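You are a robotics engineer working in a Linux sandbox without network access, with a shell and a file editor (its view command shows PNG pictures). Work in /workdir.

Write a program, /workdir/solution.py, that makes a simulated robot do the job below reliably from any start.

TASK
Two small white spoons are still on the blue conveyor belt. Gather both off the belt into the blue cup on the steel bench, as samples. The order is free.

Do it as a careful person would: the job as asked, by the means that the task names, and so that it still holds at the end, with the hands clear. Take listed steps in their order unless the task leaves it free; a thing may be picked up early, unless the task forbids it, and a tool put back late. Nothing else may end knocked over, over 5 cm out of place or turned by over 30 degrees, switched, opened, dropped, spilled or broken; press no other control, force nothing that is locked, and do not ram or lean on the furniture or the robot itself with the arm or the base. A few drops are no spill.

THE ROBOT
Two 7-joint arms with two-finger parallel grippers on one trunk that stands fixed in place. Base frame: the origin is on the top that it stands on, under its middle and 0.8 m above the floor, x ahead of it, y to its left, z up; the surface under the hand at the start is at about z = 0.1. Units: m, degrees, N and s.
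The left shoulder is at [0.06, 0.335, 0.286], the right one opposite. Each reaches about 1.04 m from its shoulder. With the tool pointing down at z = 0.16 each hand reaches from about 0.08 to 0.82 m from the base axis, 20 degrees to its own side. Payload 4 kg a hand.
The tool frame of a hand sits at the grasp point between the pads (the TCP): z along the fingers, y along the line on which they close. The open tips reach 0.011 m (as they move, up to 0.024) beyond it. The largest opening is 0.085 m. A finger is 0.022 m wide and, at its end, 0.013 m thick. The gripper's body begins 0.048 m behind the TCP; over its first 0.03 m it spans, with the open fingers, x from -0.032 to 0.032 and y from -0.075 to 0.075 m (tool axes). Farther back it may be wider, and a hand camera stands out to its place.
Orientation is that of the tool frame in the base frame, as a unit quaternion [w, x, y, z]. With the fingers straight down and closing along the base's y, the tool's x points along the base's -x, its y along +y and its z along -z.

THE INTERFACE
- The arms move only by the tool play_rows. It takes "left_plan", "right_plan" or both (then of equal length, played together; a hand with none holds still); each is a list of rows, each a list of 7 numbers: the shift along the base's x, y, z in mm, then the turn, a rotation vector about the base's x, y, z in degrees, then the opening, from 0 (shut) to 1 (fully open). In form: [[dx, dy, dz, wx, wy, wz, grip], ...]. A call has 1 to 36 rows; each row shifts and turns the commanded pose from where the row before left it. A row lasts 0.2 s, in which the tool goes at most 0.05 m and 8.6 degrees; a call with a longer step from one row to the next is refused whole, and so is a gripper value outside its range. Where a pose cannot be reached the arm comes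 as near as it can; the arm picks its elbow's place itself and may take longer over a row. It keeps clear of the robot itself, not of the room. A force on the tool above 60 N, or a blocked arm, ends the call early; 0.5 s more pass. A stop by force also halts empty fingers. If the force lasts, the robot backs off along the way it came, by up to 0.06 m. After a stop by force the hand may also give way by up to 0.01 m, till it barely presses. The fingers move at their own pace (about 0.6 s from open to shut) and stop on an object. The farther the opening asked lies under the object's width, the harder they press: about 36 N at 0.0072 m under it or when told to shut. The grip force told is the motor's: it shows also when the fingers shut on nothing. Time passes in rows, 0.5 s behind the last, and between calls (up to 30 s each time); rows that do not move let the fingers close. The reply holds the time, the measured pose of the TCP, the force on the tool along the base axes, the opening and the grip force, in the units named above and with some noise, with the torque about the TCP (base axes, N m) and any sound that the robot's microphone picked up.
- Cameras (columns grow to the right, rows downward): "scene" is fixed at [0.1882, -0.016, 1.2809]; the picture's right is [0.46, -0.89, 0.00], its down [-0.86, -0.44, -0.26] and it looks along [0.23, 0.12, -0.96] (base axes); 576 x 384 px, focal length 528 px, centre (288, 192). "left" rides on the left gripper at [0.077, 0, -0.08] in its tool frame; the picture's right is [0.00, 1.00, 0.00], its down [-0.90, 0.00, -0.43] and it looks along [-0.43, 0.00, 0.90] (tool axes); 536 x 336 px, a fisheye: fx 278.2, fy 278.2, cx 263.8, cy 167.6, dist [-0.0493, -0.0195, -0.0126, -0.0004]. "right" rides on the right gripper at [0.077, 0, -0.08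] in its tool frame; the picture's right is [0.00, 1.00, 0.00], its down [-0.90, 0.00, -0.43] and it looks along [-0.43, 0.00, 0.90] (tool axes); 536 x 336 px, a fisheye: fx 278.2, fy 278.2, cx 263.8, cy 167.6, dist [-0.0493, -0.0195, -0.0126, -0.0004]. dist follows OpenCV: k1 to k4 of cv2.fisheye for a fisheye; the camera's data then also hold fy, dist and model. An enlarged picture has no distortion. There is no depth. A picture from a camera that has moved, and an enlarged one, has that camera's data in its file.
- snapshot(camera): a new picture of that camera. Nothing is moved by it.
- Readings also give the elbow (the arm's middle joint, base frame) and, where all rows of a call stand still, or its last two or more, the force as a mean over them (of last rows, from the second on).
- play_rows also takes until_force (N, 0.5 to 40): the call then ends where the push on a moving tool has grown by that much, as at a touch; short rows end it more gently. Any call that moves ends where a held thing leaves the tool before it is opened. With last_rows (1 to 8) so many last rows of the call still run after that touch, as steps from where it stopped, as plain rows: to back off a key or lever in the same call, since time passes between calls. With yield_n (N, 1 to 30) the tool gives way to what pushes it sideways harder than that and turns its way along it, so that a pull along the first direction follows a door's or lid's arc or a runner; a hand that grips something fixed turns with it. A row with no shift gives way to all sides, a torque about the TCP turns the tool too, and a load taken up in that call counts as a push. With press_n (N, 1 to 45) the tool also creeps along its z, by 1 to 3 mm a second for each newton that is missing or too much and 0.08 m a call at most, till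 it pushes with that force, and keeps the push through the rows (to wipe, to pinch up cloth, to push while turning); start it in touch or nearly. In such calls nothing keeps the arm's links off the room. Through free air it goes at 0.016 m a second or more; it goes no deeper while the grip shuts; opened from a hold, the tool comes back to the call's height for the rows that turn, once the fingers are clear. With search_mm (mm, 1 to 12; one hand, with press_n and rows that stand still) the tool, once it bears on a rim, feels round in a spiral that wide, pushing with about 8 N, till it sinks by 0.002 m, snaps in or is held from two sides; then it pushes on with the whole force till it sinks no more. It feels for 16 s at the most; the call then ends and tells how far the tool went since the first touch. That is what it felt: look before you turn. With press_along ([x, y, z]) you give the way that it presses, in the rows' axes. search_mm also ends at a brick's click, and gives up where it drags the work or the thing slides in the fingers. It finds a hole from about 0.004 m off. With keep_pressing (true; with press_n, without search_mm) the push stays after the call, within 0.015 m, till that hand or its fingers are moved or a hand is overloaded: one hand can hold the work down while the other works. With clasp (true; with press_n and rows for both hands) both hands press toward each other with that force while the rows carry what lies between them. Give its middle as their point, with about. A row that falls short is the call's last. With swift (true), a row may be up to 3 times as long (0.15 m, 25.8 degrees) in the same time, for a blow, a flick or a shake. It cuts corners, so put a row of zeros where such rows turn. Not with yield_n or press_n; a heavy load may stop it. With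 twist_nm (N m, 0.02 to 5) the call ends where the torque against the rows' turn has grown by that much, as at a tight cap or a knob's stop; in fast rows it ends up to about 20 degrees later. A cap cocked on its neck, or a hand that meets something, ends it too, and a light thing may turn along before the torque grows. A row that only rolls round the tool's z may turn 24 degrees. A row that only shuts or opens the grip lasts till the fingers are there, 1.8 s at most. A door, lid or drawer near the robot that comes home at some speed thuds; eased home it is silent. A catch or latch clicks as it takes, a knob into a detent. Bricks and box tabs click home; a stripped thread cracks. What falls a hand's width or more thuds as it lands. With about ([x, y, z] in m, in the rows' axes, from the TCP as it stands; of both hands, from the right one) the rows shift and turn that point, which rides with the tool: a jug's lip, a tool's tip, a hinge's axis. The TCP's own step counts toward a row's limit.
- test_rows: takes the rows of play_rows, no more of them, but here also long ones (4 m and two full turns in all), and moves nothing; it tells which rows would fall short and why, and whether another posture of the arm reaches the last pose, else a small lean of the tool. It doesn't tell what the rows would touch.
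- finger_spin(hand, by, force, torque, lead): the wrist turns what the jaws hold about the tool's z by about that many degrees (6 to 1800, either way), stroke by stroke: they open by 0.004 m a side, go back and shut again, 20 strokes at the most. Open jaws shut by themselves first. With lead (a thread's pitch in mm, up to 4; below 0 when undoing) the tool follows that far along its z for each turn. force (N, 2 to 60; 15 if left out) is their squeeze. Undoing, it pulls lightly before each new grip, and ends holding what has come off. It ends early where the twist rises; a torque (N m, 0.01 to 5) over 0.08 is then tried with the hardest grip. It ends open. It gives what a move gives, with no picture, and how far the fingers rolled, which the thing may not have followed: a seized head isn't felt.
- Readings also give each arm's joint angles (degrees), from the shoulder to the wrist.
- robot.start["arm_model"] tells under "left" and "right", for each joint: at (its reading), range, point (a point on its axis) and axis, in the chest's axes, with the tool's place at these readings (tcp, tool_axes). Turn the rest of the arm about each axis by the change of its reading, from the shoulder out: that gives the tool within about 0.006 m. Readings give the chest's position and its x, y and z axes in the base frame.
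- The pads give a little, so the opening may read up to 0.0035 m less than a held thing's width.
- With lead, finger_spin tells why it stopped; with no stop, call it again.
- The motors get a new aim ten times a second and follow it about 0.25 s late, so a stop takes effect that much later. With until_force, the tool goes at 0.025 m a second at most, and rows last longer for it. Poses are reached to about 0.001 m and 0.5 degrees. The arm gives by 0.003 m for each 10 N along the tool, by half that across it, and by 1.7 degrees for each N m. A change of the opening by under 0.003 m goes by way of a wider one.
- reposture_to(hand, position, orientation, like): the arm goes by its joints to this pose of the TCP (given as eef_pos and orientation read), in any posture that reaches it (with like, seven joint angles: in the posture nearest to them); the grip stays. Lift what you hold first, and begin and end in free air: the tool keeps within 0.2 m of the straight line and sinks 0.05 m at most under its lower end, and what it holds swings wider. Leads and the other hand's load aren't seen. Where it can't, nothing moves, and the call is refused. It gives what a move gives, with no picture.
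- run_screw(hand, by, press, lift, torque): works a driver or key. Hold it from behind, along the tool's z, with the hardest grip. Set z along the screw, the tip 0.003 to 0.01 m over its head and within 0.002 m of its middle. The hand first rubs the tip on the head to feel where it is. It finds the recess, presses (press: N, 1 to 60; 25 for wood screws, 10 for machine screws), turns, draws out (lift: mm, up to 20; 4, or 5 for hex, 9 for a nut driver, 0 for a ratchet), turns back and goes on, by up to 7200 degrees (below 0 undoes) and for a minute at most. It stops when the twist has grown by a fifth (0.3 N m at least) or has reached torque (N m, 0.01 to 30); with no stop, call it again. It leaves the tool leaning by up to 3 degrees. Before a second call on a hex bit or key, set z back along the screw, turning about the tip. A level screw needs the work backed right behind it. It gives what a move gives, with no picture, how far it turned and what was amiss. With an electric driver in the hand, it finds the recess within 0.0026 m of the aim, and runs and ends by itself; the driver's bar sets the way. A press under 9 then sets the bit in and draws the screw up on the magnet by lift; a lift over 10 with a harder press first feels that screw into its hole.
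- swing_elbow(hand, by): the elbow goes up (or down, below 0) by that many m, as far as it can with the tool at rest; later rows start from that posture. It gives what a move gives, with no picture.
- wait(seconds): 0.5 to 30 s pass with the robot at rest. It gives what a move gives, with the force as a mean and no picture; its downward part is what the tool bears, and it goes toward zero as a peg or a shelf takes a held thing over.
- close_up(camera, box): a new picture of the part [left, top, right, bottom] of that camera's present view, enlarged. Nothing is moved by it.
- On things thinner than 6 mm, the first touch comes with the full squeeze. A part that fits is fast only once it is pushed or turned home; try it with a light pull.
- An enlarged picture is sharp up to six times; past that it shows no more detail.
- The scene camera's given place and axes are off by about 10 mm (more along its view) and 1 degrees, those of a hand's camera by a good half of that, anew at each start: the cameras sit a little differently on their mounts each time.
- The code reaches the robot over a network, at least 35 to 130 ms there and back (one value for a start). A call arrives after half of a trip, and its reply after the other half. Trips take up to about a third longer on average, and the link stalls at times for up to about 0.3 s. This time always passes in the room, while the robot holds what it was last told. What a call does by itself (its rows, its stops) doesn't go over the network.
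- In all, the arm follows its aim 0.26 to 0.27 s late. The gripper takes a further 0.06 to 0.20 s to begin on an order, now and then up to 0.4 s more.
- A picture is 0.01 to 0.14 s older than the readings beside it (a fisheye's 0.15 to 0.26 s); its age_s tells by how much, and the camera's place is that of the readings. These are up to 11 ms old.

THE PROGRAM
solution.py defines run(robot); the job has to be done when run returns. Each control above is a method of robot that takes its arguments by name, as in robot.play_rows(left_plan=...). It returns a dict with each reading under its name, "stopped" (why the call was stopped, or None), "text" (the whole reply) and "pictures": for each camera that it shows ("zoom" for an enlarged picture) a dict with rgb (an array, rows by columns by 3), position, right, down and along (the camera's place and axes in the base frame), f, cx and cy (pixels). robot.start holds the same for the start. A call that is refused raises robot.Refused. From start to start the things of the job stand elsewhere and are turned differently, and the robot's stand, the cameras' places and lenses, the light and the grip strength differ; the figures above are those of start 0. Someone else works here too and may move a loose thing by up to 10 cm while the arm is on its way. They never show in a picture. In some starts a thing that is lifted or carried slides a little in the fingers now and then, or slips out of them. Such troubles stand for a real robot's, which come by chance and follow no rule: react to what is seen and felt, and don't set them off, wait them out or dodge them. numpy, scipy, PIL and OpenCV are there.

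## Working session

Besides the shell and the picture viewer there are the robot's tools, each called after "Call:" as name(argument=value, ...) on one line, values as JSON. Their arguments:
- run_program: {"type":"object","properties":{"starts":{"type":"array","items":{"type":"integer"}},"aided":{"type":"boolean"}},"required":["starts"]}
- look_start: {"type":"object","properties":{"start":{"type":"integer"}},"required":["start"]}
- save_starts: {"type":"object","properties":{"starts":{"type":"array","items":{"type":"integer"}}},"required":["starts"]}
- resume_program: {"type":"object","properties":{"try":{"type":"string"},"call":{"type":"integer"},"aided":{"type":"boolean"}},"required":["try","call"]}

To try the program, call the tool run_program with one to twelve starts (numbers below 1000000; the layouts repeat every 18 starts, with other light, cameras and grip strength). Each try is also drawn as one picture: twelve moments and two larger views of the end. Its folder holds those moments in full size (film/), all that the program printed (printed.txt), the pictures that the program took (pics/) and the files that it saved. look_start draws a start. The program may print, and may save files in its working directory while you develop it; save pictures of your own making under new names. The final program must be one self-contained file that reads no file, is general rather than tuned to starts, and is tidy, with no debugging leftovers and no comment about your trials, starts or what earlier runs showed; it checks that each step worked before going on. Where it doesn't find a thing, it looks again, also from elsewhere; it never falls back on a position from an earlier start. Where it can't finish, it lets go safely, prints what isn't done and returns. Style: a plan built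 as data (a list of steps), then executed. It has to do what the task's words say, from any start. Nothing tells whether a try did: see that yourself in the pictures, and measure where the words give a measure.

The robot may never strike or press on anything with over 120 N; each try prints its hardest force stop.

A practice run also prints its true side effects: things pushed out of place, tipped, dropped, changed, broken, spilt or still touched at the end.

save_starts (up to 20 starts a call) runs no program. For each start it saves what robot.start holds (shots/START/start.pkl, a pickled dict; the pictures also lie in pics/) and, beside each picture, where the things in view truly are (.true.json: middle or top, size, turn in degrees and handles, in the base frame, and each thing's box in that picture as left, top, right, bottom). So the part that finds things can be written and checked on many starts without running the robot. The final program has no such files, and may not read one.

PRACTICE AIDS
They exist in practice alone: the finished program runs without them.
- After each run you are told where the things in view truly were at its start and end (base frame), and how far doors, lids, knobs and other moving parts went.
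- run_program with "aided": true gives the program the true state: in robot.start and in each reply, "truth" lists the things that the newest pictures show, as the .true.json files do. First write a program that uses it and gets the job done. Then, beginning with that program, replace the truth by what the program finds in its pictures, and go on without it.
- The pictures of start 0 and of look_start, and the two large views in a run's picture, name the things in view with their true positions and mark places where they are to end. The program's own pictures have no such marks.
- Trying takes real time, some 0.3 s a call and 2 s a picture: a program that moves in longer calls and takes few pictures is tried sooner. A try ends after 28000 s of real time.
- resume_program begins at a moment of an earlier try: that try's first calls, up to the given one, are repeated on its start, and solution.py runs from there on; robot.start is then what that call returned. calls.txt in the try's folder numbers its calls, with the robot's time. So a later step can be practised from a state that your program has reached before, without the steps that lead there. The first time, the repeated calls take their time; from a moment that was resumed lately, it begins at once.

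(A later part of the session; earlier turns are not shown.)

```bash
cd /workdir && cat > tr.sh <<'E'
# usage: tr.sh rundir [from] [to]
sed -e 's/stopped in row \([0-9]*\) (right hand): the force on the tool changed.*/TOUCH row \1/' -e 's/ cup .* white/ white/' -e 's/array//g' -e "s/'//g" runs/$1/trace.txt | grep -vE "^(count_cup|make_room|find_spoon)$" | cut -c1-${W:-190} | sed -n "${2:-1},${3:-9999}p"
E
sh tr.sh 013_start1 20 125
```

```text
   snap 7 right [([0.588, -0.038, 0.103], 22.0, 180), ([0.139, 0.003, 0.028], 12.0, 0), ([0.522, -0.039, 0.103], -87.0, 0)]
  end find_cup cpu 0.3 leads [0.409 -0.173 196 z0.1 U 0.62, 0.440 -0.222 25 z0.1 D 0.64, 0.585 -0.037 21 z0.1 D 0.88, 0.521 -0.038 273 z0.1 U 0.89, 0.520 0.081 205 z0.1 D 0.68] white 0.0 in 
confirm (([ 0.521, -0.038]), 273, 0.1, 0.89)
   30.7 r n13 [0.5222, -0.1004, 0.2018] w 0.0851 j7 56.5 F [-0.4, 0.1, 0.6]  
   snap 8 right [([0.588, -0.038, 0.103], 22.0, 180), ([0.139, 0.003, 0.028], 12.0, 0), ([0.522, -0.039, 0.103], -87.0, 0)]
  end confirm cpu 1.3 leads [0.521 -0.039 273 z0.1 U 0.86, 0.586 -0.038 21 z0.1 D 0.94, 0.409 -0.173 196 z0.1 U 0.62, 0.440 -0.222 25 z0.1 D 0.64, 0.520 0.081 205 z0.1 D 0.68] white 0.0 in 0
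grip_spoon
   33.7 r n4 [0.5205, -0.0428, 0.1544] w 0.0433 j7 50.6 F [-0.3, 0.6, -1.1]  
   34.9 r n3 [0.5208, -0.0437, 0.1369] w 0.0433 j7 49.8 F [0.9, -0.1, 0.0]  
   snap 9 right [([0.588, -0.038, 0.103], 22.0, 180), ([0.139, 0.003, 0.028], 12.0, 0), ([0.592, 0.018, 0.103], -92.0, 0)]
   37.0 r n11 [0.5226, -0.0456, 0.1221] w 0.0433 j7 49.7 F [0.3, -0.8, 1.0] {until_force: 3} TOUCH row 7
   38.2 r n3 [0.5218, -0.0443, 0.1227] w 0.0433 j7 50.2 F [0.3, 0.1, 0.4]  
   39.8 r n3 [0.5222, -0.0442, 0.1239] w 0.0 j7 50.1 F [1.3, 1.7, 2.8]  
  HITCH the fingers shut on nothing
  end grip_spoon cpu 0.1 leads [0.521 -0.039 273 z0.1 U 0.86, 0.586 -0.038 21 z0.1 D 0.94, 0.409 -0.173 196 z0.1 U 0.62, 0.440 -0.222 25 z0.1 D 0.64, 0.520 0.081 205 z0.1 D 0.68] white 0.0 i
confirm (([ 0.586, -0.038]), 21, 0.1, 0.94)
   41.3 r n4 [0.5218, -0.0433, 0.1521] w 0.0 j7 50.7 F [0.2, 0.3, -0.2]  
   42.9 r n5 [0.5883, -0.1038, 0.198] w 0.0854 j7 58.0 F [-0.4, 1.3, 0.3]  
   44.1 r n3 [0.5867, -0.1, 0.2013] w 0.0854 j7 57.6 F [-0.3, 0.7, 0.8]  
   snap 10 right [([0.588, -0.038, 0.103], 22.0, 180), ([0.139, 0.003, 0.028], 12.0, 0), ([0.592, 0.018, 0.103], -92.0, 0)]
  end confirm cpu 1.0 leads [0.585 -0.039 21 z0.1 D 0.93, 0.521 -0.039 273 z0.1 U 0.86, 0.409 -0.173 196 z0.1 U 0.62, 0.440 -0.222 25 z0.1 D 0.64, 0.520 0.081 205 z0.1 D 0.68] white 0.0 in 0
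   46.8 r n4 [0.5841, -0.0396, 0.1526] w 0.0002 j7 51.3 F [0.1, -0.4, -0.1]  
   48.0 r n3 [0.585, -0.0376, 0.1451] w 0.0002 j7 51.6 F [0.7, -1.3, -0.4]  
   50.2 r n13 [0.5858, -0.0359, 0.1302] w 0.0002 j7 51.6 F [0.2, -0.5, 1.3] {until_force: 3} TOUCH row 8
   52.6 r n9 [0.6209, 0.0249, 0.1239] w 0.0002 j7 51.3 F [0.4, -0.2, 0.2] {press_n: 5} 
   54.2 r n5 [0.6206, 0.0257, 0.1444] w 0.0002 j7 51.5 F [-0.3, -0.8, 0.3]  
confirm (([0.621, 0.025]), 22, 0.1, 0.93)
   55.7 r n4 [0.6212, 0.0258, 0.1845] w 0.0002 j7 52.1 F [-0.3, 0.5, 0.1]  
   57.3 r n5 [0.6442, -0.0329, 0.2014] w 0.085 j7 77.8 F [0.1, -0.6, -0.1]  
   58.5 r n3 [0.6446, -0.0328, 0.1993] w 0.085 j7 77.9 F [0.4, -0.4, 0.1]  
   snap 11 right [([0.609, -0.003, 0.103], 18.0, 180), ([0.139, 0.003, 0.028], 12.0, 0), ([0.592, 0.021, 0.103], -92.0, 0)]
  end confirm cpu 0.8 leads [0.590 0.010 86 z0.1 D 0.70, 0.608 -0.004 17 z0.1 D 0.77, 0.521 -0.039 273 z0.1 U 0.86, 0.409 -0.173 196 z0.1 U 0.62, 0.440 -0.222 25 z0.1 D 0.64, 0.520 0.081 205
  HITCH the spoon did not slide into the open
  end make_room cpu 1.0 leads [0.590 0.010 86 z0.1 D 0.70, 0.608 -0.004 17 z0.1 D 0.77, 0.521 -0.039 273 z0.1 U 0.86, 0.409 -0.173 196 z0.1 U 0.62, 0.440 -0.222 25 z0.1 D 0.64, 0.520 0.081 2
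confirm (([ 0.608, -0.004]), 18, 0.1, 0.77)
   61.3 r n6 [0.6263, -0.065, 0.1992] w 0.085 j7 74.3 F [0.3, -0.1, -0.8]  
   snap 12 right [([0.609, -0.003, 0.103], 18.0, 180), ([0.139, 0.003, 0.028], 12.0, 0), ([0.592, 0.021, 0.103], -92.0, 0)]
  end confirm cpu 0.9 leads [0.608 -0.004 17 z0.1 D 0.77, 0.521 -0.039 273 z0.1 U 0.86, 0.409 -0.173 196 z0.1 U 0.62, 0.440 -0.222 25 z0.1 D 0.64, 0.520 0.081 205 z0.1 D 0.68] white 0.0 in 0
grip_spoon
   63.7 r n4 [0.5992, -0.0071, 0.1564] w 0.0611 j7 67.5 F [-0.1, -0.3, -0.3]  
   64.9 r n3 [0.6023, -0.0059, 0.133] w 0.0611 j7 67.3 F [0.8, -0.5, -0.7]  
   snap 13 right [([0.609, -0.003, 0.103], 18.0, 180), ([0.139, 0.003, 0.028], 12.0, 0), ([0.592, 0.021, 0.103], -92.0, 0)]
   66.9 r n10 [0.6006, -0.0061, 0.1199] w 0.0611 j7 67.0 F [0.4, -0.7, 0.4] {until_force: 3} TOUCH row 6
   68.1 r n3 [0.6005, -0.0051, 0.1244] w 0.0611 j7 66.5 F [0.4, 0.5, 0.2]  
   69.7 r n3 [0.5996, -0.0056, 0.1255] w 0.0376 j7 66.3 F [-0.3, -0.3, 2.6]  
   71.1 r n4 [0.6002, -0.0055, 0.1445] w 0.0376 j7 66.7 F [0.3, 0.7, 0.1]  
  end grip_spoon cpu 0.1 leads [0.521 -0.039 273 z0.1 U 0.86, 0.409 -0.173 196 z0.1 U 0.62, 0.440 -0.222 25 z0.1 D 0.64, 0.520 0.081 205 z0.1 D 0.68] white 0.0 in 0
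carry_spoon
   77.2 r n27 [0.1412, 0.0001, 0.1015] w 0.0376 j7 1.3 F [-0.2, 0.2, 0.0]  
   snap 14 right [([0.148, -0.001, 0.079], 0.0, 177), ([0.139, 0.003, 0.028], 12.0, 0), ([0.591, 0.023, 0.103], -94.0, 0)]
  end carry_spoon cpu 0.1 leads [0.521 -0.039 273 z0.1 U 0.86, 0.409 -0.173 196 z0.1 U 0.62, 0.440 -0.222 25 z0.1 D 0.64, 0.520 0.081 205 z0.1 D 0.68] white 0.0 in 0
release_spoon
   80.5 r n13 [0.1362, 0.0033, 0.0687] w 0.0376 j7 -2.0 F [-0.7, -0.4, -0.1] {until_force: 3} 
   snap 15 right [([0.143, 0.002, 0.046], 0.0, 177), ([0.139, 0.003, 0.028], 12.0, 0), ([0.591, 0.023, 0.103], -94.0, 0)]
   82.2 r n3 [0.1362, 0.0033, 0.0688] w 0.0445 j7 -2.0 F [-1.7, 0.7, 0.1]  
   83.6 r n4 [0.1362, 0.0033, 0.103] w 0.0445 j7 0.3 F [0.6, -0.8, 0.2]  
  end release_spoon cpu 0.0 leads [0.521 -0.039 273 z0.1 U 0.86, 0.409 -0.173 196 z0.1 U 0.62, 0.440 -0.222 25 z0.1 D 0.64, 0.520 0.081 205 z0.1 D 0.68] white 0.0 in 0
   85.1 r n4 [0.137, 0.0048, 0.1417] w 0.0445 j7 2.9 F [-0.5, 0.1, -0.7]  
   86.5 r n4 [0.1346, -0.0597, 0.2099] w 0.0849 j7 13.0 F [0.3, 0.9, -0.5]  
   87.7 r n3 [0.1385, -0.0604, 0.2107] w 0.0849 j7 13.8 F [0.6, -0.1, -0.4]  
   snap 16 right [([0.143, 0.002, 0.007], 0.0, 180), ([0.136, 0.003, 0.028], 12.0, 0), ([0.591, 0.023, 0.103], -94.0, 0)]
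  end count_cup cpu 0.7 leads [0.521 -0.039 273 z0.1 U 0.86, 0.409 -0.173 196 z0.1 U 0.62, 0.440 -0.222 25 z0.1 D 0.64, 0.520 0.081 205 z0.1 D 0.68] white 0.88 in 1
confirm (([ 0.521, -0.039]), 273, 0.1, 0.86)
   92.1 r n14 [0.5783, -0.0638, 0.1972] w 0.0849 j7 110.6 F [0.5, -0.6, 0.2]  
   snap 17 right [([0.143, 0.002, 0.007], 0.0, 180), ([0.136, 0.003, 0.028], 12.0, 0), ([0.591, 0.023, 0.103], -94.0, 0)]
  end confirm cpu 1.3 leads [0.590 0.023 265 z0.1 U 0.85, 0.409 -0.173 196 z0.1 U 0.62, 0.440 -0.222 25 z0.1 D 0.64, 0.520 0.081 205 z0.1 D 0.68] white 0.88 in 1
confirm (([0.59 , 0.023]), 266, 0.1, 0.85)
   97.0 r n14 [0.5857, -0.044, 0.2022] w 0.0849 j7 49.7 F [0.5, 1.0, -0.1]  
   snap 18 right [([0.143, 0.002, 0.007], 0.0, 180), ([0.136, 0.003, 0.028], 12.0, 0), ([0.591, 0.023, 0.103], -94.0, 0)]
  end confirm cpu 1.6 leads [0.590 0.023 265 z0.1 U 0.88, 0.409 -0.173 196 z0.1 U 0.62, 0.440 -0.222 25 z0.1 D 0.64, 0.520 0.081 205 z0.1 D 0.68] white 0.88 in 1
grip_spoon
   100.0 r n4 [0.5895, 0.0187, 0.1866] w 0.0432 j7 45.7 F [-0.4, 0.0, 0.2]  
   101.4 r n4 [0.5883, 0.0163, 0.1361] w 0.0432 j7 44.6 F [0.2, -0.1, -0.3]  
   snap 19 right [([0.143, 0.002, 0.007], 0.0, 180), ([0.136, 0.003, 0.028], 12.0, 0), ([0.591, 0.023, 0.103], -94.0, 0)]
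   103.6 r n11 [0.5894, 0.0185, 0.122] w 0.0432 j7 44.5 F [0.2, 0.3, 0.7] {until_force: 3} TOUCH row 7
   104.8 r n3 [0.59, 0.0175, 0.1231] w 0.0432 j7 44.9 F [-0.2, 0.2, -0.8]  
   106.4 r n3 [0.5901, 0.0179, 0.1241] w 0.0251 j7 44.9 F [1.1, -0.6, 1.7]  
   108.0 r n5 [0.5895, 0.0185, 0.1424] w 0.0251 j7 45.1 F [0.1, -0.2, -0.5]  
  end grip_spoon cpu 0.1 leads [0.409 -0.173 196 z0.1 U 0.62, 0.440 -0.222 25 z0.1 D 0.64, 0.520 0.081 205 z0.1 D 0.68] white 0.88 in 1
carry_spoon
   113.7 r n25 [0.1347, 0.0003, 0.1012] w 0.0058 j7 -1.1 F [0.1, -0.1, 0.0]  
   snap 20 right [([0.143, 0.002, 0.007], 0.0, 180), ([0.136, 0.003, 0.028], 12.0, 0), ([0.135, 0.01, 0.113], -89.0, 93)]
  end carry_spoon cpu 0.1 leads [0.409 -0.173 196 z0.1 U 0.62, 0.440 -0.222 25 z0.1 D 0.64, 0.520 0.081 205 z0.1 D 0.68] white 0.88 in 1
release_spoon
   116.8 r n12 [0.134, 0.0034, 0.0722] w 0.0058 j7 -3.6 F [0.6, -0.7, -0.1] {until_force: 3} 
   snap 21 right [([0.143, 0.002, 0.007], 0.0, 180), ([0.136, 0.003, 0.028], 12.0, 0), ([0.134, 0.013, 0.084], -89.0, 93)]
   118.5 r n3 [0.134, 0.0033, 0.0722] w 0.0128 j7 -3.6 F [-0.2, 0.0, 0.6]  
   119.9 r n4 [0.1337, 0.0042, 0.1016] w 0.0128 j7 -1.5 F [-0.3, 0.2, -0.2]  
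  end release_spoon cpu 0.0 leads [0.409 -0.173 196 z0.1 U 0.62, 0.440 -0.222 25 z0.1 D 0.64, 0.520 0.081 205 z0.1 D 0.68] white 0.88 in 1
   121.6 r n5 [0.1376, -0.058, 0.2094] w 0.085 j7 13.4 F [-0.7, -0.4, -1.2]  
   122.8 r n3 [0.1355, -0.0597, 0.2104] w 0.085 j7 13.2 F [0.1, 0.6, 0.2]  
   snap 22 right [([0.143, 0.002, 0.007], 0.0, 180), ([0.136, 0.003, 0.028], 12.0, 0), ([0.149, 0.009, 0.013], -78.0, 167)]
  end count_cup cpu 0.7 leads [0.409 -0.173 196 z0.1 U 0.62, 0.440 -0.222 25 z0.1 D 0.64, 0.520 0.081 205 z0.1 D 0.68] white 1.28 in 2
check_belt
   127.1 r n13 [0.4967, -0.1594, 0.2968] w 0.085 j7 110.1 F [0.2, -0.4, -0.2]  
   snap 23 right [([0.143, 0.002, 0.007], 0.0, 180), ([0.136, 0.003, 0.028], 12.0, 0), ([0.149, 0.009, 0.013], -78.0, 167)]
   132.5 r n12 [0.5819, -0.0007, 0.3018] w 0.085 j7 51.6 F [0.0, 0.6, -0.1]  
   snap 24 right [([0.143, 0.002, 0.007], 0.0, 180), ([0.136, 0.003, 0.028], 12.0, 0), ([0.149, 0.009, 0.013], -78.0, 167)]
   138.3 r n16 [0.5801, -0.1111, 0.3003] w 0.085 j7 -23.7 F [-1.0, 0.3, 0.2]  
   snap 25 right [([0.143, 0.002, 0.007], 0.0, 180), ([0.136, 0.003, 0.028], 12.0, 0), ([0.149, 0.009, 0.013], -78.0, 167)]
confirm (([ 0.43 , -0.174]), 203, 0.1, 0.63)
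   143.3 r n11 [0.3705, -0.2022, 0.2008] w 0.085 j7 -3.0 F [0.4, 0.2, -0.9]  
   snap 26 right [([0.143, 0.002, 0.007], 0.0, 180), ([0.136, 0.003, 0.028], 12.0, 0), ([0.149, 0.009, 0.013], -78.0, 167)]
  end confirm cpu 1.1 leads [] white 1.28 in 2
  end check_belt cpu 7.1 leads [] white 1.28 in 2
stand_down
```

```bash
cd /workdir && sh tr.sh 013_start3 20 215 | grep -v "  end \(confirm\|grip\|carry\)"
```

```text
   snap 7 right [([0.588, -0.038, 0.103], 22.0, 180), ([0.167, 0.193, 0.028], -158.0, 0), ([0.675, -0.197, 0.103], -46.0, 0)]
  end find_cup cpu 0.2 leads [0.667 -0.198 313 z0.1 U 0.89, 0.581 -0.043 21 z0.1 D 0.91, 0.473 -0.259 176 z0.1 D 0.63] white 0.0 in 0
confirm (([ 0.581, -0.043]), 21, 0.1, 0.91)
   31.4 r n16 [0.603, -0.0986, 0.2002] w 0.0851 j7 75.2 F [0.1, 0.7, -0.2]  
   snap 8 right [([0.588, -0.038, 0.103], 22.0, 180), ([0.167, 0.193, 0.028], -158.0, 0), ([0.675, -0.197, 0.103], -46.0, 0)]
grip_spoon
   33.8 r n4 [0.5791, -0.0402, 0.1508] w 0.0616 j7 68.2 F [1.0, -0.4, 0.1]  
   35.0 r n3 [0.5788, -0.0419, 0.1354] w 0.0616 j7 68.1 F [-0.1, -1.0, 0.3]  
   snap 9 right [([0.588, -0.038, 0.103], 22.0, 180), ([0.167, 0.193, 0.028], -158.0, 0), ([0.675, -0.197, 0.103], -46.0, 0)]
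   37.5 r n11 [0.5797, -0.0414, 0.1199] w 0.0616 j7 67.8 F [0.9, -0.2, -0.6] {until_force: 3} TOUCH row 8
   38.8 r n3 [0.5798, -0.0414, 0.1242] w 0.0616 j7 66.8 F [0.4, -0.4, -0.1]  
   40.2 r n3 [0.5798, -0.0415, 0.1258] w 0.0378 j7 66.7 F [-0.3, -1.0, 3.4]  
   41.6 r n4 [0.5791, -0.0412, 0.1447] w 0.0378 j7 67.3 F [-0.2, -0.6, 0.3]  
carry_spoon
   43.8 r n22 [0.5883, 0.1044, 0.1479] w 0.0001 j7 44.7 F [-0.2, -0.4, 1.0]  stopped in row 8 (right hand): the held thing left the tool; the comma
  HITCH the spoon slipped out of the fingers
confirm (([ 0.667, -0.198]), 314, 0.1, 0.89)
   45.4 r n4 [0.5859, 0.1024, 0.1823] w 0.0001 j7 45.7 F [0.1, 0.5, -0.1]  
   48.0 r n10 [0.7136, -0.238, 0.2015] w 0.0852 j7 117.3 F [0.2, 0.4, -0.4]  
   49.2 r n3 [0.7084, -0.2432, 0.1998] w 0.0852 j7 117.1 F [0.2, -1.2, -0.7]  
   snap 10 right [([0.59, -0.009, 0.103], 16.0, 180), ([0.167, 0.193, 0.028], -158.0, 0), ([0.675, -0.197, 0.103], -46.0, 0)]
grip_spoon
   52.0 r n4 [0.6767, -0.2021, 0.1862] w 0.0431 j7 111.1 F [0.0, -0.8, 0.1]  
   53.5 r n4 [0.6767, -0.2019, 0.137] w 0.0431 j7 109.8 F [-0.3, 0.8, -0.1]  
   snap 11 right [([0.59, -0.009, 0.103], 16.0, 180), ([0.167, 0.193, 0.028], -158.0, 0), ([0.675, -0.197, 0.103], -46.0, 0)]
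   56.0 r n11 [0.6759, -0.2011, 0.122] w 0.0431 j7 109.4 F [0.3, -0.6, 0.2] {until_force: 3} TOUCH row 8
   57.2 r n3 [0.6775, -0.2019, 0.1239] w 0.0431 j7 109.1 F [0.6, 0.1, 0.4]  
   58.8 r n3 [0.6775, -0.2018, 0.1241] w 0.0254 j7 109.1 F [0.0, 0.4, 0.7]  
   60.4 r n5 [0.6771, -0.2034, 0.1428] w 0.0261 j7 109.7 F [0.6, 0.3, -0.3]  
carry_spoon
   62.5 r n25 [0.5955, 0.0037, 0.1463] w 0.0 j7 54.0 F [-2.0, 3.3, 0.6]  stopped in row 7 (right hand): the held thing left the tool; the comma
  HITCH the spoon slipped out of the fingers
confirm (([ 0.473, -0.259]), 177, 0.1, 0.63)
   64.1 r n4 [0.5992, -0.0002, 0.2347] w 0.0 j7 55.5 F [-0.3, -0.5, 0.0]  
   66.7 r n10 [0.4747, -0.3207, 0.2367] w 0.0853 j7 80.9 F [-0.2, -0.3, -0.3]  
   68.0 r n3 [0.4732, -0.3222, 0.2368] w 0.0853 j7 81.7 F [0.3, 0.1, 0.3]  
   snap 12 right [([0.59, -0.009, 0.103], 16.0, 180), ([0.167, 0.193, 0.028], -158.0, 0), ([0.669, -0.168, 0.103], -52.0, 0)]
   70.8 r n6 [0.4726, -0.2783, 0.229] w 0.0853 j7 74.3 F [0.0, -0.9, -0.1]  
   snap 13 right [([0.59, -0.009, 0.103], 16.0, 180), ([0.167, 0.193, 0.028], -158.0, 0), ([0.669, -0.168, 0.103], -52.0, 0)]
   75.2 r n11 [0.5957, -0.0161, 0.232] w 0.0853 j7 52.2 F [0.3, 0.1, -0.2]  
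   snap 14 right [([0.59, -0.009, 0.103], 16.0, 180), ([0.167, 0.193, 0.028], -158.0, 0), ([0.669, -0.168, 0.103], -52.0, 0)]
confirm (([ 0.588, -0.009]), 16, 0.1, 0.92)
   79.4 r n7 [0.6039, -0.0712, 0.1993] w 0.0853 j7 70.4 F [0.5, -0.3, 0.0]  
   snap 15 right [([0.59, -0.009, 0.103], 16.0, 180), ([0.167, 0.193, 0.028], -158.0, 0), ([0.669, -0.168, 0.103], -52.0, 0)]
grip_spoon
   81.9 r n4 [0.5787, -0.0111, 0.1507] w 0.0612 j7 63.0 F [0.2, 0.1, -0.6]  
   83.1 r n3 [0.5809, -0.0113, 0.1337] w 0.0612 j7 62.9 F [0.6, -0.2, -0.8]  
   snap 16 right [([0.59, -0.009, 0.103], 16.0, 180), ([0.167, 0.193, 0.028], -158.0, 0), ([0.669, -0.168, 0.103], -52.0, 0)]
   85.6 r n11 [0.581, -0.0113, 0.12] w 0.0612 j7 62.2 F [-0.5, -0.2, 2.1] {until_force: 3} TOUCH row 9
   86.8 r n3 [0.5807, -0.0107, 0.1249] w 0.0612 j7 61.4 F [0.5, -0.2, -0.3]  
   88.5 r n3 [0.5813, -0.0103, 0.1256] w 0.038 j7 61.6 F [-0.6, -0.9, 3.1]  
   89.9 r n4 [0.581, -0.0096, 0.1444] w 0.038 j7 62.0 F [0.1, 0.2, 0.6]  
carry_spoon
   94.8 r n22 [0.1812, 0.1897, 0.099] w 0.0 j7 2.0 F [-1.2, 0.7, -0.6]  stopped in row 21 (right hand): the held thing left the tool; the comm
  HITCH the spoon slipped out of the fingers
   96.3 r n4 [0.183, 0.1901, 0.1231] w 0.0 j7 2.5 F [-0.2, -0.7, -0.9]  
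   98.1 r n5 [0.1691, 0.1298, 0.2095] w 0.0853 j7 4.6 F [-1.9, 0.0, -0.4]  
   99.3 r n3 [0.1664, 0.1299, 0.2105] w 0.0853 j7 3.7 F [0.3, 0.3, -0.9]  
   snap 17 right [([0.327, 0.205, 0.003], -174.0, 180), ([0.167, 0.193, 0.028], -158.0, 0), ([0.669, -0.168, 0.103], -52.0, 0)]
  end count_cup cpu 0.7 leads [] white 0.0 in 0
   102.2 r n7 [0.184, 0.1731, 0.2305] w 0.0853 j7 5.0 F [0.7, -0.5, 0.1]  
   snap 18 right [([0.327, 0.205, 0.003], -174.0, 180), ([0.167, 0.193, 0.028], -158.0, 0), ([0.669, -0.168, 0.103], -52.0, 0)]
confirm (([0.326, 0.203]), 185, 0.0, 0.62)
   106.3 r n9 [0.327, 0.1453, 0.2112] w 0.0853 j7 20.8 F [-0.1, -0.6, -0.1]  
   snap 19 right [([0.327, 0.205, 0.003], -174.0, 180), ([0.167, 0.193, 0.028], -158.0, 0), ([0.669, -0.168, 0.103], -52.0, 0)]
   108.9 r n4 [0.3279, 0.1998, 0.2121] w 0.0001 j7 19.6 F [0.4, -0.9, 0.4]  
   110.8 r n6 [0.3263, 0.2025, 0.0444] w 0.0001 j7 16.3 F [0.3, -0.6, 0.3]  
   112.7 r n12 [0.328, 0.2038, 0.0302] w 0.0001 j7 16.3 F [0.0, 0.1, 0.6] {until_force: 3} TOUCH row 7
   115.1 r n9 [0.2924, 0.265, 0.0239] w 0.0001 j7 12.9 F [-1.1, -1.0, 4.4] {press_n: 5} 
   116.5 r n4 [0.2922, 0.264, 0.0419] w 0.0001 j7 13.0 F [-0.3, 0.3, 0.5]  
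confirm (([0.292, 0.265]), 186, 0.0, 0.78)
   118.1 r n4 [0.2924, 0.2628, 0.1081] w 0.0001 j7 13.8 F [-0.3, -0.6, -0.3]  
   119.5 r n4 [0.299, 0.2047, 0.1086] w 0.0852 j7 20.0 F [-0.4, 0.6, -0.4]  
   120.7 r n3 [0.2996, 0.2042, 0.0988] w 0.0852 j7 20.4 F [0.3, 0.8, -1.0]  
   snap 20 right [([0.314, 0.228, 0.003], -171.0, 180), ([0.167, 0.193, 0.028], -158.0, 0), ([0.669, -0.168, 0.103], -52.0, 0)]
  HITCH the spoon did not slide into the open
  end make_room cpu 1.1 leads [0.348 0.168 119 z0 D 0.52, 0.313 0.229 188 z0 D 0.75, 0.216 0.208 321 z0 U 0.50] white 0.0 in 0
confirm (([0.313, 0.229]), 188, 0.0, 0.75)
   123.7 r n6 [0.3185, 0.168, 0.1167] w 0.0852 j7 25.0 F [-0.7, -0.2, 0.6]  
   snap 21 right [([0.314, 0.228, 0.003], -171.0, 180), ([0.167, 0.193, 0.028], -158.0, 0), ([0.669, -0.168, 0.103], -52.0, 0)]
grip_spoon
   126.1 r n4 [0.3227, 0.2291, 0.1182] w 0.0611 j7 25.3 F [-0.5, 0.0, -0.8]  
   127.5 r n4 [0.321, 0.2283, 0.0339] w 0.0611 j7 23.7 F [-0.4, 0.2, -0.2]  
   snap 22 right [([0.314, 0.228, 0.003], -171.0, 180), ([0.167, 0.193, 0.028], -158.0, 0), ([0.669, -0.168, 0.103], -52.0, 0)]
   130.0 r n11 [0.319, 0.2289, 0.0187] w 0.0618 j7 23.4 F [-0.1, -0.2, 0.0] {until_force: 3} TOUCH row 8
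   131.2 r n3 [0.32, 0.2299, 0.0251] w 0.061 j7 25.7 F [0.2, -0.2, 0.5]  
   132.8 r n3 [0.32, 0.2299, 0.0252] w 0.0379 j7 25.8 F [-0.5, -0.4, 0.2]  
   134.5 r n5 [0.3204, 0.2292, 0.0439] w 0.0379 j7 26.0 F [-0.3, -0.8, -0.1]  
carry_spoon
   136.8 r n8 [0.1658, 0.1906, 0.1006] w 0.0379 j7 0.8 F [0.1, -0.2, -0.8]  
   snap 23 right [([0.159, 0.19, 0.078], 180.0, 177), ([0.167, 0.193, 0.028], -158.0, 0), ([0.669, -0.168, 0.103], -52.0, 0)]
release_spoon
   139.9 r n12 [0.166, 0.1952, 0.0704] w 0.0379 j7 0.2 F [0.1, 0.0, 0.1] {until_force: 3} 
   snap 24 right [([0.159, 0.195, 0.048], 179.0, 177), ([0.167, 0.193, 0.028], -158.0, 0), ([0.669, -0.168, 0.103], -52.0, 0)]
   141.5 r n3 [0.166, 0.1952, 0.0705] w 0.0448 j7 0.2 F [0.3, 0.3, 0.0]  
   142.9 r n4 [0.1647, 0.1954, 0.1026] w 0.0448 j7 0.8 F [0.0, 0.4, -0.2]  
  end release_spoon cpu 0.0 leads [0.215 0.212 318 z0 U 0.51, 0.300 0.105 3 z0 D 0.56, 0.348 0.168 119 z0 D 0.52] white 0.0 in 0
   144.4 r n4 [0.166, 0.1953, 0.1212] w 0.0448 j7 1.3 F [0.3, -0.2, -0.6]  
   146.1 r n5 [0.1647, 0.1312, 0.2108] w 0.0848 j7 3.4 F [0.1, 0.8, -0.5]  
   147.3 r n3 [0.1657, 0.1306, 0.2091] w 0.0848 j7 4.2 F [1.1, 0.9, 0.5]  
   snap 25 right [([0.159, 0.186, 0.007], 130.0, 180), ([0.166, 0.193, 0.028], -158.0, 0), ([0.669, -0.168, 0.103], -52.0, 0)]
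  end count_cup cpu 0.7 leads [0.215 0.212 318 z0 U 0.51, 0.300 0.105 3 z0 D 0.56, 0.348 0.168 119 z0 D 0.52] white 0.87 in 1
confirm (([0.3  , 0.105]), 3, 0.0, 0.56)
   150.6 r n9 [0.2977, 0.0399, 0.2088] w 0.0848 j7 24.5 F [-0.1, 1.0, -0.4]  
   snap 26 right [([0.159, 0.186, 0.007], 130.0, 180), ([0.166, 0.193, 0.028], -158.0, 0), ([0.669, -0.168, 0.103], -52.0, 0)]
confirm (([0.348, 0.168]), 120, 0.0, 0.52)
   153.8 r n7 [0.3516, 0.1074, 0.2119] w 0.0848 j7 26.2 F [-0.2, 0.3, 0.4]  
   snap 27 right [([0.159, 0.186, 0.007], 130.0, 180), ([0.166, 0.193, 0.028], -158.0, 0), ([0.669, -0.168, 0.103], -52.0, 0)]
confirm (([0.215, 0.212]), 318, 0.0, 0.51)
   157.4 r n10 [0.2167, 0.1535, 0.1015] w 0.0848 j7 6.7 F [0.0, 0.8, 0.0]  
   snap 28 right [([0.159, 0.186, 0.007], 130.0, 180), ([0.166, 0.193, 0.028], -158.0, 0), ([0.669, -0.168, 0.103], -52.0, 0)]
confirm (([0.442, 0.2  ]), 349, 0.0, 0.51)
   161.4 r n12 [0.4408, 0.1337, 0.2113] w 0.0848 j7 32.9 F [-0.2, -0.2, -0.4]  
   snap 29 right [([0.159, 0.186, 0.007], 130.0, 180), ([0.166, 0.193, 0.028], -158.0, 0), ([0.669, -0.168, 0.103], -52.0, 0)]
confirm (([0.502, 0.232]), 259, 0.0, 0.63)
   164.9 r n9 [0.502, 0.171, 0.1103] w 0.0848 j7 36.1 F [0.0, -0.3, -0.2]  
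   snap 30 right [([0.159, 0.186, 0.007], 130.0, 180), ([0.166, 0.193, 0.028], -158.0, 0), ([0.669, -0.168, 0.103], -52.0, 0)]
confirm (([0.5  , 0.144]), 102, 0.0, 0.6)
   168.1 r n7 [0.4994, 0.0822, 0.1846] w 0.0848 j7 39.9 F [-0.9, -0.2, 0.0]  
   snap 31 right [([0.159, 0.186, 0.007], 130.0, 180), ([0.166, 0.193, 0.028], -158.0, 0), ([0.669, -0.168, 0.103], -52.0, 0)]
confirm (([0.4  , 0.221]), 99, 0.0, 0.55)
   171.4 r n8 [0.398, 0.1594, 0.1634] w 0.0848 j7 27.5 F [-0.2, -0.5, -0.1]  
   snap 32 right [([0.159, 0.186, 0.007], 130.0, 180), ([0.166, 0.193, 0.028], -158.0, 0), ([0.669, -0.168, 0.103], -52.0, 0)]
confirm (([0.41 , 0.146]), 351, 0.0, 0.6)
   174.5 r n7 [0.4118, 0.0855, 0.209] w 0.0848 j7 32.7 F [-0.1, -0.3, 0.1]  
   snap 33 right [([0.159, 0.186, 0.007], 130.0, 180), ([0.166, 0.193, 0.028], -158.0, 0), ([0.669, -0.168, 0.103], -52.0, 0)]
confirm (([0.457, 0.22 ]), 279, 0.0, 0.52)
   177.6 r n7 [0.454, 0.1562, 0.1671] w 0.0848 j7 32.7 F [0.7, -1.0, 0.0]  
   snap 34 right [([0.159, 0.186, 0.007], 130.0, 180), ([0.166, 0.193, 0.028], -158.0, 0), ([0.669, -0.168, 0.103], -52.0, 0)]
confirm (([0.524, 0.258]), 157, 0.0, 0.51)
   180.7 r n7 [0.526, 0.1971, 0.2204] w 0.0848 j7 38.9 F [0.3, -0.5, -0.1]  
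   snap 35 right [([0.159, 0.186, 0.007], 130.0, 180), ([0.166, 0.193, 0.028], -158.0, 0), ([0.669, -0.168, 0.103], -52.0, 0)]
confirm (([0.553, 0.147]), 267, 0.0, 0.56)
   184.1 r n8 [0.5528, 0.0847, 0.1862] w 0.0848 j7 44.7 F [0.7, 0.0, -0.1]  
   snap 36 right [([0.159, 0.186, 0.007], 130.0, 180), ([0.166, 0.193, 0.028], -158.0, 0), ([0.669, -0.168, 0.103], -52.0, 0)]
confirm (([0.516, 0.299]), 129, 0.0, 0.55)
   187.5 r n9 [0.5142, 0.2395, 0.2238] w 0.0848 j7 35.7 F [0.2, -0.9, -0.6]  
   snap 37 right [([0.159, 0.186, 0.007], 130.0, 180), ([0.166, 0.193, 0.028], -158.0, 0), ([0.669, -0.168, 0.103], -52.0, 0)]
confirm (([0.487, 0.215]), 270, 0.0, 0.54)
   190.5 r n7 [0.4867, 0.1528, 0.184] w 0.0848 j7 35.9 F [-0.2, -0.5, -1.2]  
   snap 38 right [([0.159, 0.186, 0.007], 130.0, 180), ([0.166, 0.193, 0.028], -158.0, 0), ([0.669, -0.168, 0.103], -52.0, 0)]
   193.5 r n6 [0.4893, 0.194, 0.2335] w 0.0848 j7 36.8 F [-0.4, 0.3, 0.2]  
   snap 39 right [([0.159, 0.186, 0.007], 130.0, 180), ([0.166, 0.193, 0.028], -158.0, 0), ([0.669, -0.168, 0.103], -52.0, 0)]
   197.7 r n7 [0.5192, 0.2818, 0.3162] w 0.0848 j7 34.0 F [-0.1, -0.7, 0.7]  
   snap 40 right [([0.159, 0.186, 0.007], 130.0, 180), ([0.166, 0.193, 0.028], -158.0, 0), ([0.669, -0.168, 0.103], -52.0, 0)]
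   202.5 r n10 [0.5509, 0.1293, 0.2319] w 0.0848 j7 43.8 F [-0.2, 0.7, 0.1]  
   snap 41 right [([0.159, 0.186, 0.007], 130.0, 180), ([0.166, 0.193, 0.028], -158.0, 0), ([0.669, -0.168, 0.103], -52.0, 0)]
   207.1 r n8 [0.4101, 0.133, 0.2272] w 0.0848 j7 31.0 F [0.2, -0.5, -0.1]  
   snap 42 right [([0.159, 0.186, 0.007], 130.0, 180), ([0.166, 0.193, 0.028], -158.0, 0), ([0.669, -0.168, 0.103], -52.0, 0)]
   211.6 r n10 [0.215, 0.1932, 0.2323] w 0.0848 j7 9.3 F [-0.3, -0.7, -0.4]  
   snap 43 right [([0.159, 0.186, 0.007], 130.0, 180), ([0.166, 0.193, 0.028], -158.0, 0), ([0.669, -0.168, 0.103], -52.0, 0)]
   215.5 r n8 [0.3473, 0.1513, 0.2284] w 0.0848 j7 24.4 F [0.2, -0.7, -0.8]  
   snap 44 right [([0.159, 0.186, 0.007], 130.0, 180), ([0.166, 0.193, 0.028], -158.0, 0), ([0.669, -0.168, 0.103], -52.0, 0)]
   219.1 r n7 [0.298, 0.0845, 0.2289] w 0.0848 j7 22.6 F [-0.2, -1.2, 0.4]  
   snap 45 right [([0.159, 0.186, 0.007], 130.0, 180), ([0.166, 0.193, 0.028], -158.0, 0), ([0.669, -0.168, 0.103], -52.0, 0)]
   223.1 r n9 [0.2971, 0.2522, 0.2291] w 0.0848 j7 16.7 F [-0.3, -1.1, 0.2]  
   snap 46 right [([0.159, 0.186, 0.007], 130.0, 180), ([0.166, 0.193, 0.028], -158.0, 0), ([0.669, -0.168, 0.103], -52.0, 0)]
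   226.2 r n7 [0.2734, 0.1674, 0.2304] w 0.0848 j7 15.8 F [0.7, -0.3, 0.0]  
   snap 47 right [([0.159, 0.186, 0.007], 130.0, 180), ([0.166, 0.193, 0.028], -158.0, 0), ([0.669, -0.168, 0.103], -52.0, 0)]
   231.2 r n12 [0.5838, 0.0586, 0.2282] w 0.0848 j7 49.0 F [0.1, -0.6, 0.0]  
   snap 48 right [([0.159, 0.186, 0.007], 130.0, 180), ([0.166, 0.193, 0.028], -158.0, 0), ([0.669, -0.168, 0.103], -52.0, 0)]
   237.0 r n13 [0.4754, -0.2791, 0.2292] w 0.0848 j7 76.0 F [0.4, -0.3, -0.2]  
   snap 49 right [([0.159, 0.186, 0.007], 130.0, 180), ([0.166, 0.193, 0.028], -158.0, 0), ([0.669, -0.168, 0.103], -52.0, 0)]
   241.9 r n11 [0.5917, -0.0179, 0.2364] w 0.0848 j7 52.7 F [0.8, -0.7, -0.5]  
   snap 50 right [([0.159, 0.186, 0.007], 130.0, 180), ([0.166, 0.193, 0.028], -158.0, 0), ([0.669, -0.168, 0.103], -52.0, 0)]
   247.6 r n8 [0.6318, -0.1121, 0.2268] w 0.0848 j7 62.0 F [-0.3, -0.4, 0.0]  
   snap 51 right [([0.159, 0.186, 0.007], 130.0, 180), ([0.166, 0.193, 0.028], -158.0, 0), ([0.669, -0.168, 0.103], -52.0, 0)]
confirm (([ 0.667, -0.168]), 308, 0.1, 0.83)
```

```bash
cd /workdir && for s in 2 5 15 16; do echo == $s; sh tr.sh 013_start$s | grep -A2 -E "^carry_spoon" | grep -v "^--" | grep -v "^carry" | cut -c1-150; done; grep -E "^---|shut|lift|HELD" runs/005_start10/printed.txt | cut -c1-110 | head -40;  grep -E "^---|lift" runs/006_start10/printed.txt | cut -c1-110 | head -50
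```

```text
== 2
   56.5 r n12 [0.4558, 0.1562, 0.1] w 0.0376 j7 21.6 F [0.7, -0.5, -1.2]  
   snap 12 right [([0.463, 0.155, 0.077], 0.0, 178), ([0.455, 0.16, 0.028], 61.0, 0), ([0.589, -0.102, 0.103], 150.0, 0)]
   84.2 r n17 [0.4591, 0.1592, 0.1004] w 0.0251 j7 23.0 F [-0.4, 0.0, 0.8]  
   snap 17 right [([0.465, 0.159, 0.007], 0.0, 180), ([0.457, 0.161, 0.028], 60.0, 0), ([0.459, 0.155, 0.079], 89.0, 0)]
== 5
   63.9 r n27 [0.1105, -0.0625, 0.0986] w 0.0378 j7 18.1 F [-0.2, -0.3, 0.0]  
   snap 12 right [([0.118, -0.061, 0.076], 0.0, 177), ([0.109, -0.061, 0.028], -7.0, 0), ([0.687, -0.468, 0.103], -14.0, 0)]
   100.1 r n35 [0.1103, -0.0621, 0.0997] w 0.025 j7 37.3 F [0.1, -0.3, 0.1]  
   snap 17 right [([0.118, -0.071, 0.007], 28.0, 180), ([0.109, -0.061, 0.028], -7.0, 0), ([0.11, -0.068, 0.079], 89.0, 0)]
== 15
   43.7 r n22 [0.1725, 0.2447, 0.099] w 0.0258 j7 10.1 F [-0.1, 0.4, -0.3]  
   snap 9 right [([0.538, 0.012, 0.103], 22.0, 180), ([0.176, 0.249, 0.028], -112.0, 0), ([0.173, 0.25, 0.078], -92.0, 0)]
   73.4 r n21 [0.1749, 0.2485, 0.1008] w 0.038 j7 13.0 F [0.8, 0.8, 0.3]  
   snap 14 right [([0.182, 0.249, 0.079], 1.0, 177), ([0.176, 0.249, 0.028], -112.0, 0), ([0.18, 0.245, 0.007], -78.0, 0)]
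== 16
   52.4 r n27 [0.187, 0.2414, 0.0994] w 0.0258 j7 -0.7 F [-0.1, -0.3, -0.3]  
   snap 11 right [([0.538, 0.012, 0.103], 22.0, 180), ([0.188, 0.242, 0.028], -67.0, 0), ([0.187, 0.245, 0.079], -90.0, 1)]
   96.8 r n22 [0.188, 0.2419, 0.0999] w 0.0376 j7 2.1 F [0.6, 0.0, 0.7]  
   snap 20 right [([0.195, 0.241, 0.077], 0.0, 178), ([0.188, 0.242, 0.028], -67.0, 0), ([0.187, 0.246, 0.007], -92.0, 0)]
--- 0.006 0 0
shut 19.6 [ 0.5451 -0.0342  0.1298] None [-0.2, 0.2, 11.2] 0.0001 12.4 [([0.538, -0.038, 0.103], 23.0, 180)]
lift 20.9 [ 0.5435 -0.0359  0.1327] stopped in row 4 (right hand): the held thing left the tool; the commanded
--- 0.006 -1.5 0
shut 29.8 [ 0.5427 -0.0337  0.1287] None [0.1, -1.3, 12.6] 0.0074 22.0 [([0.537, -0.036, 0.103], 24.0, 180)]
lift 31.3 [ 0.5416 -0.036   0.1334] stopped in row 4 (right hand): the held thing left the tool; the commanded
--- 0.006 0 0.26
shut 40.9 [ 0.5407 -0.0298  0.1259] stopped in row 1 (right hand): the held thing left the tool; the commanded
lift 42.2 [ 0.5408 -0.0299  0.1469] None [1.0, -1.7, -0.8] 0.0215 0.0 [([0.535, -0.032, 0.103], 24.0, 180)]
--- 0.006 1.0 0.26
shut 51.6 [ 0.5412 -0.0291  0.125 ] None [-0.5, -0.6, 2.6] 0.0212 2.8 [([0.535, -0.032, 0.103], 24.0, 180)]
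lift 52.6 [ 0.5405 -0.0295  0.1286] stopped in row 3 (right hand): the held thing left the tool; the commanded
--- -0.012 1.0 0
shut 60.9 [ 0.5248 -0.0355  0.1296] None [-1.5, -0.8, 9.3] 0.0065 20.9 [([0.535, -0.031, 0.103], 24.0, 180)]
lift 62.1 [ 0.5239 -0.0368  0.1325] stopped in row 4 (right hand): the held thing left the tool; the commanded
--- -0.012 0 0
shut 71.2 [ 0.5225 -0.0297  0.1278] None [-0.8, -3.8, 8.3] 0.0177 21.6 [([0.531, -0.022, 0.106], 26.0, 165)]
lift 72.5 [ 0.5204 -0.0285  0.1434] None [-0.2, -0.3, -0.3] 0.0177 22.0 [([0.528, -0.021, 0.122], 27.0, 163)]
--- -0.018 1.0 0
shut 81.8 [ 0.514  -0.0259  0.1298] None [0.6, 0.0, 9.9] 0.0 12.4 [([0.532, -0.019, 0.103], 26.0, 179)]
lift 83.1 [ 0.5137 -0.0266  0.1345] stopped in row 4 (right hand): the held thing left the tool; the commanded
--- -0.018 2.0 0
shut 92.5 [ 0.5195 -0.0341  0.13  ] None [-0.2, -0.8, 7.5] 0.0 12.2 [([0.534, -0.024, 0.103], 27.0, 179)]
lift 93.9 [ 0.5173 -0.0351  0.1347] stopped in row 4 (right hand): the held thing left the tool; the commanded
--- off -0.029 dz 1 g 0 press 0 turn 0 pitch 0 roll 0 n 1 side 0
   lift [ 0.5119 -0.0496  0.1598]  [0.8, -0.6, -1.1] 0.0001 18.3 [([0.483, -0.028, 0.103], 18.0, 180)]
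--- off -0.032 dz 1 g 0 press 0 turn 0 pitch 0 roll 0 n 1 side 0
   lift [ 0.4539 -0.0388  0.1321] : the held thing left [1.0, -0.7, 0.2] 0.0002 18.0 [([0.488, -0.026, 0.103],
--- off -0.026 dz 1 g 0 press 0 turn 0 pitch 0 roll 0 n 1 side 0
   lift [ 0.4633 -0.0361  0.1323] : the held thing left [-0.1, -1.1, 0.3] 0.0002 17.2 [([0.497, -0.024, 0.103]
--- off -0.029 dz 0 g 0 press 0 turn 0 pitch 0 roll 0 n 10 side 0
   lift [ 0.468  -0.0334  0.1311] : the held thing left [0.8, -0.2, 0.1] 0.0 18.0 [([0.503, -0.024, 0.103], 16
--- off 0.006 dz 0 g 0 press 10 turn 0 pitch 0 roll 0 n 1 side 0
   lift [ 0.5109 -0.0219  0.1302] : the held thing left [0.4, -0.2, 1.1] 0.0002 17.8 [([0.503, -0.028, 0.103],
--- off 0.006 dz 0 g 0 press 20 turn 0 pitch 0 roll 0 n 1 side 0
   lift [ 0.5079 -0.0259  0.1341] : the held thing left [0.3, 0.0, 0.9] 0.0 17.6 [([0.501, -0.028, 0.103], 16.
--- off 0.006 dz 0 g 0.27 press 20 turn 0 pitch 0 roll 0 n 1 side 0
   lift [ 0.5074 -0.0257  0.1242] : the held thing left [1.5, -0.2, 0.7] 0.0233 1.2 [([0.501, -0.028, 0.103], 
--- off -0.012 dz 0 g 0 press 15 turn 0 pitch 0 roll 0 n 1 side 0
   lift [ 0.4888 -0.0315  0.1339] : the held thing left [-0.7, -0.5, 0.6] 0.0004 0.0 [([0.499, -0.027, 0.103],
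--- off -0.024 dz 0 g 0 press 15 turn 0 pitch 0 roll 0 n 1 side 0
   lift [ 0.4756 -0.0347  0.1352] : the held thing left [0.5, 0.0, -0.5] 0.0 16.2 [([0.5, -0.03, 0.103], 11.0,
--- off 0 dz 0 g 0 press 0 turn -90 pitch 0 roll 0 n 1 side 0
   lift [ 0.4997 -0.0304  0.1472]  [0.3, 0.3, -1.7] 0.0382 20.6 [([0.507, -0.03, 0.126], 11.0, 176)]
--- off 0 dz 0 g 0 press 15 turn -90 pitch 0 roll 0 n 1 side 0
   lift [ 0.5048 -0.0266  0.1439]  [0.2, 0.0, -0.2] 0.038 21.2 [([0.512, -0.027, 0.122], 10.0, 176)]
```

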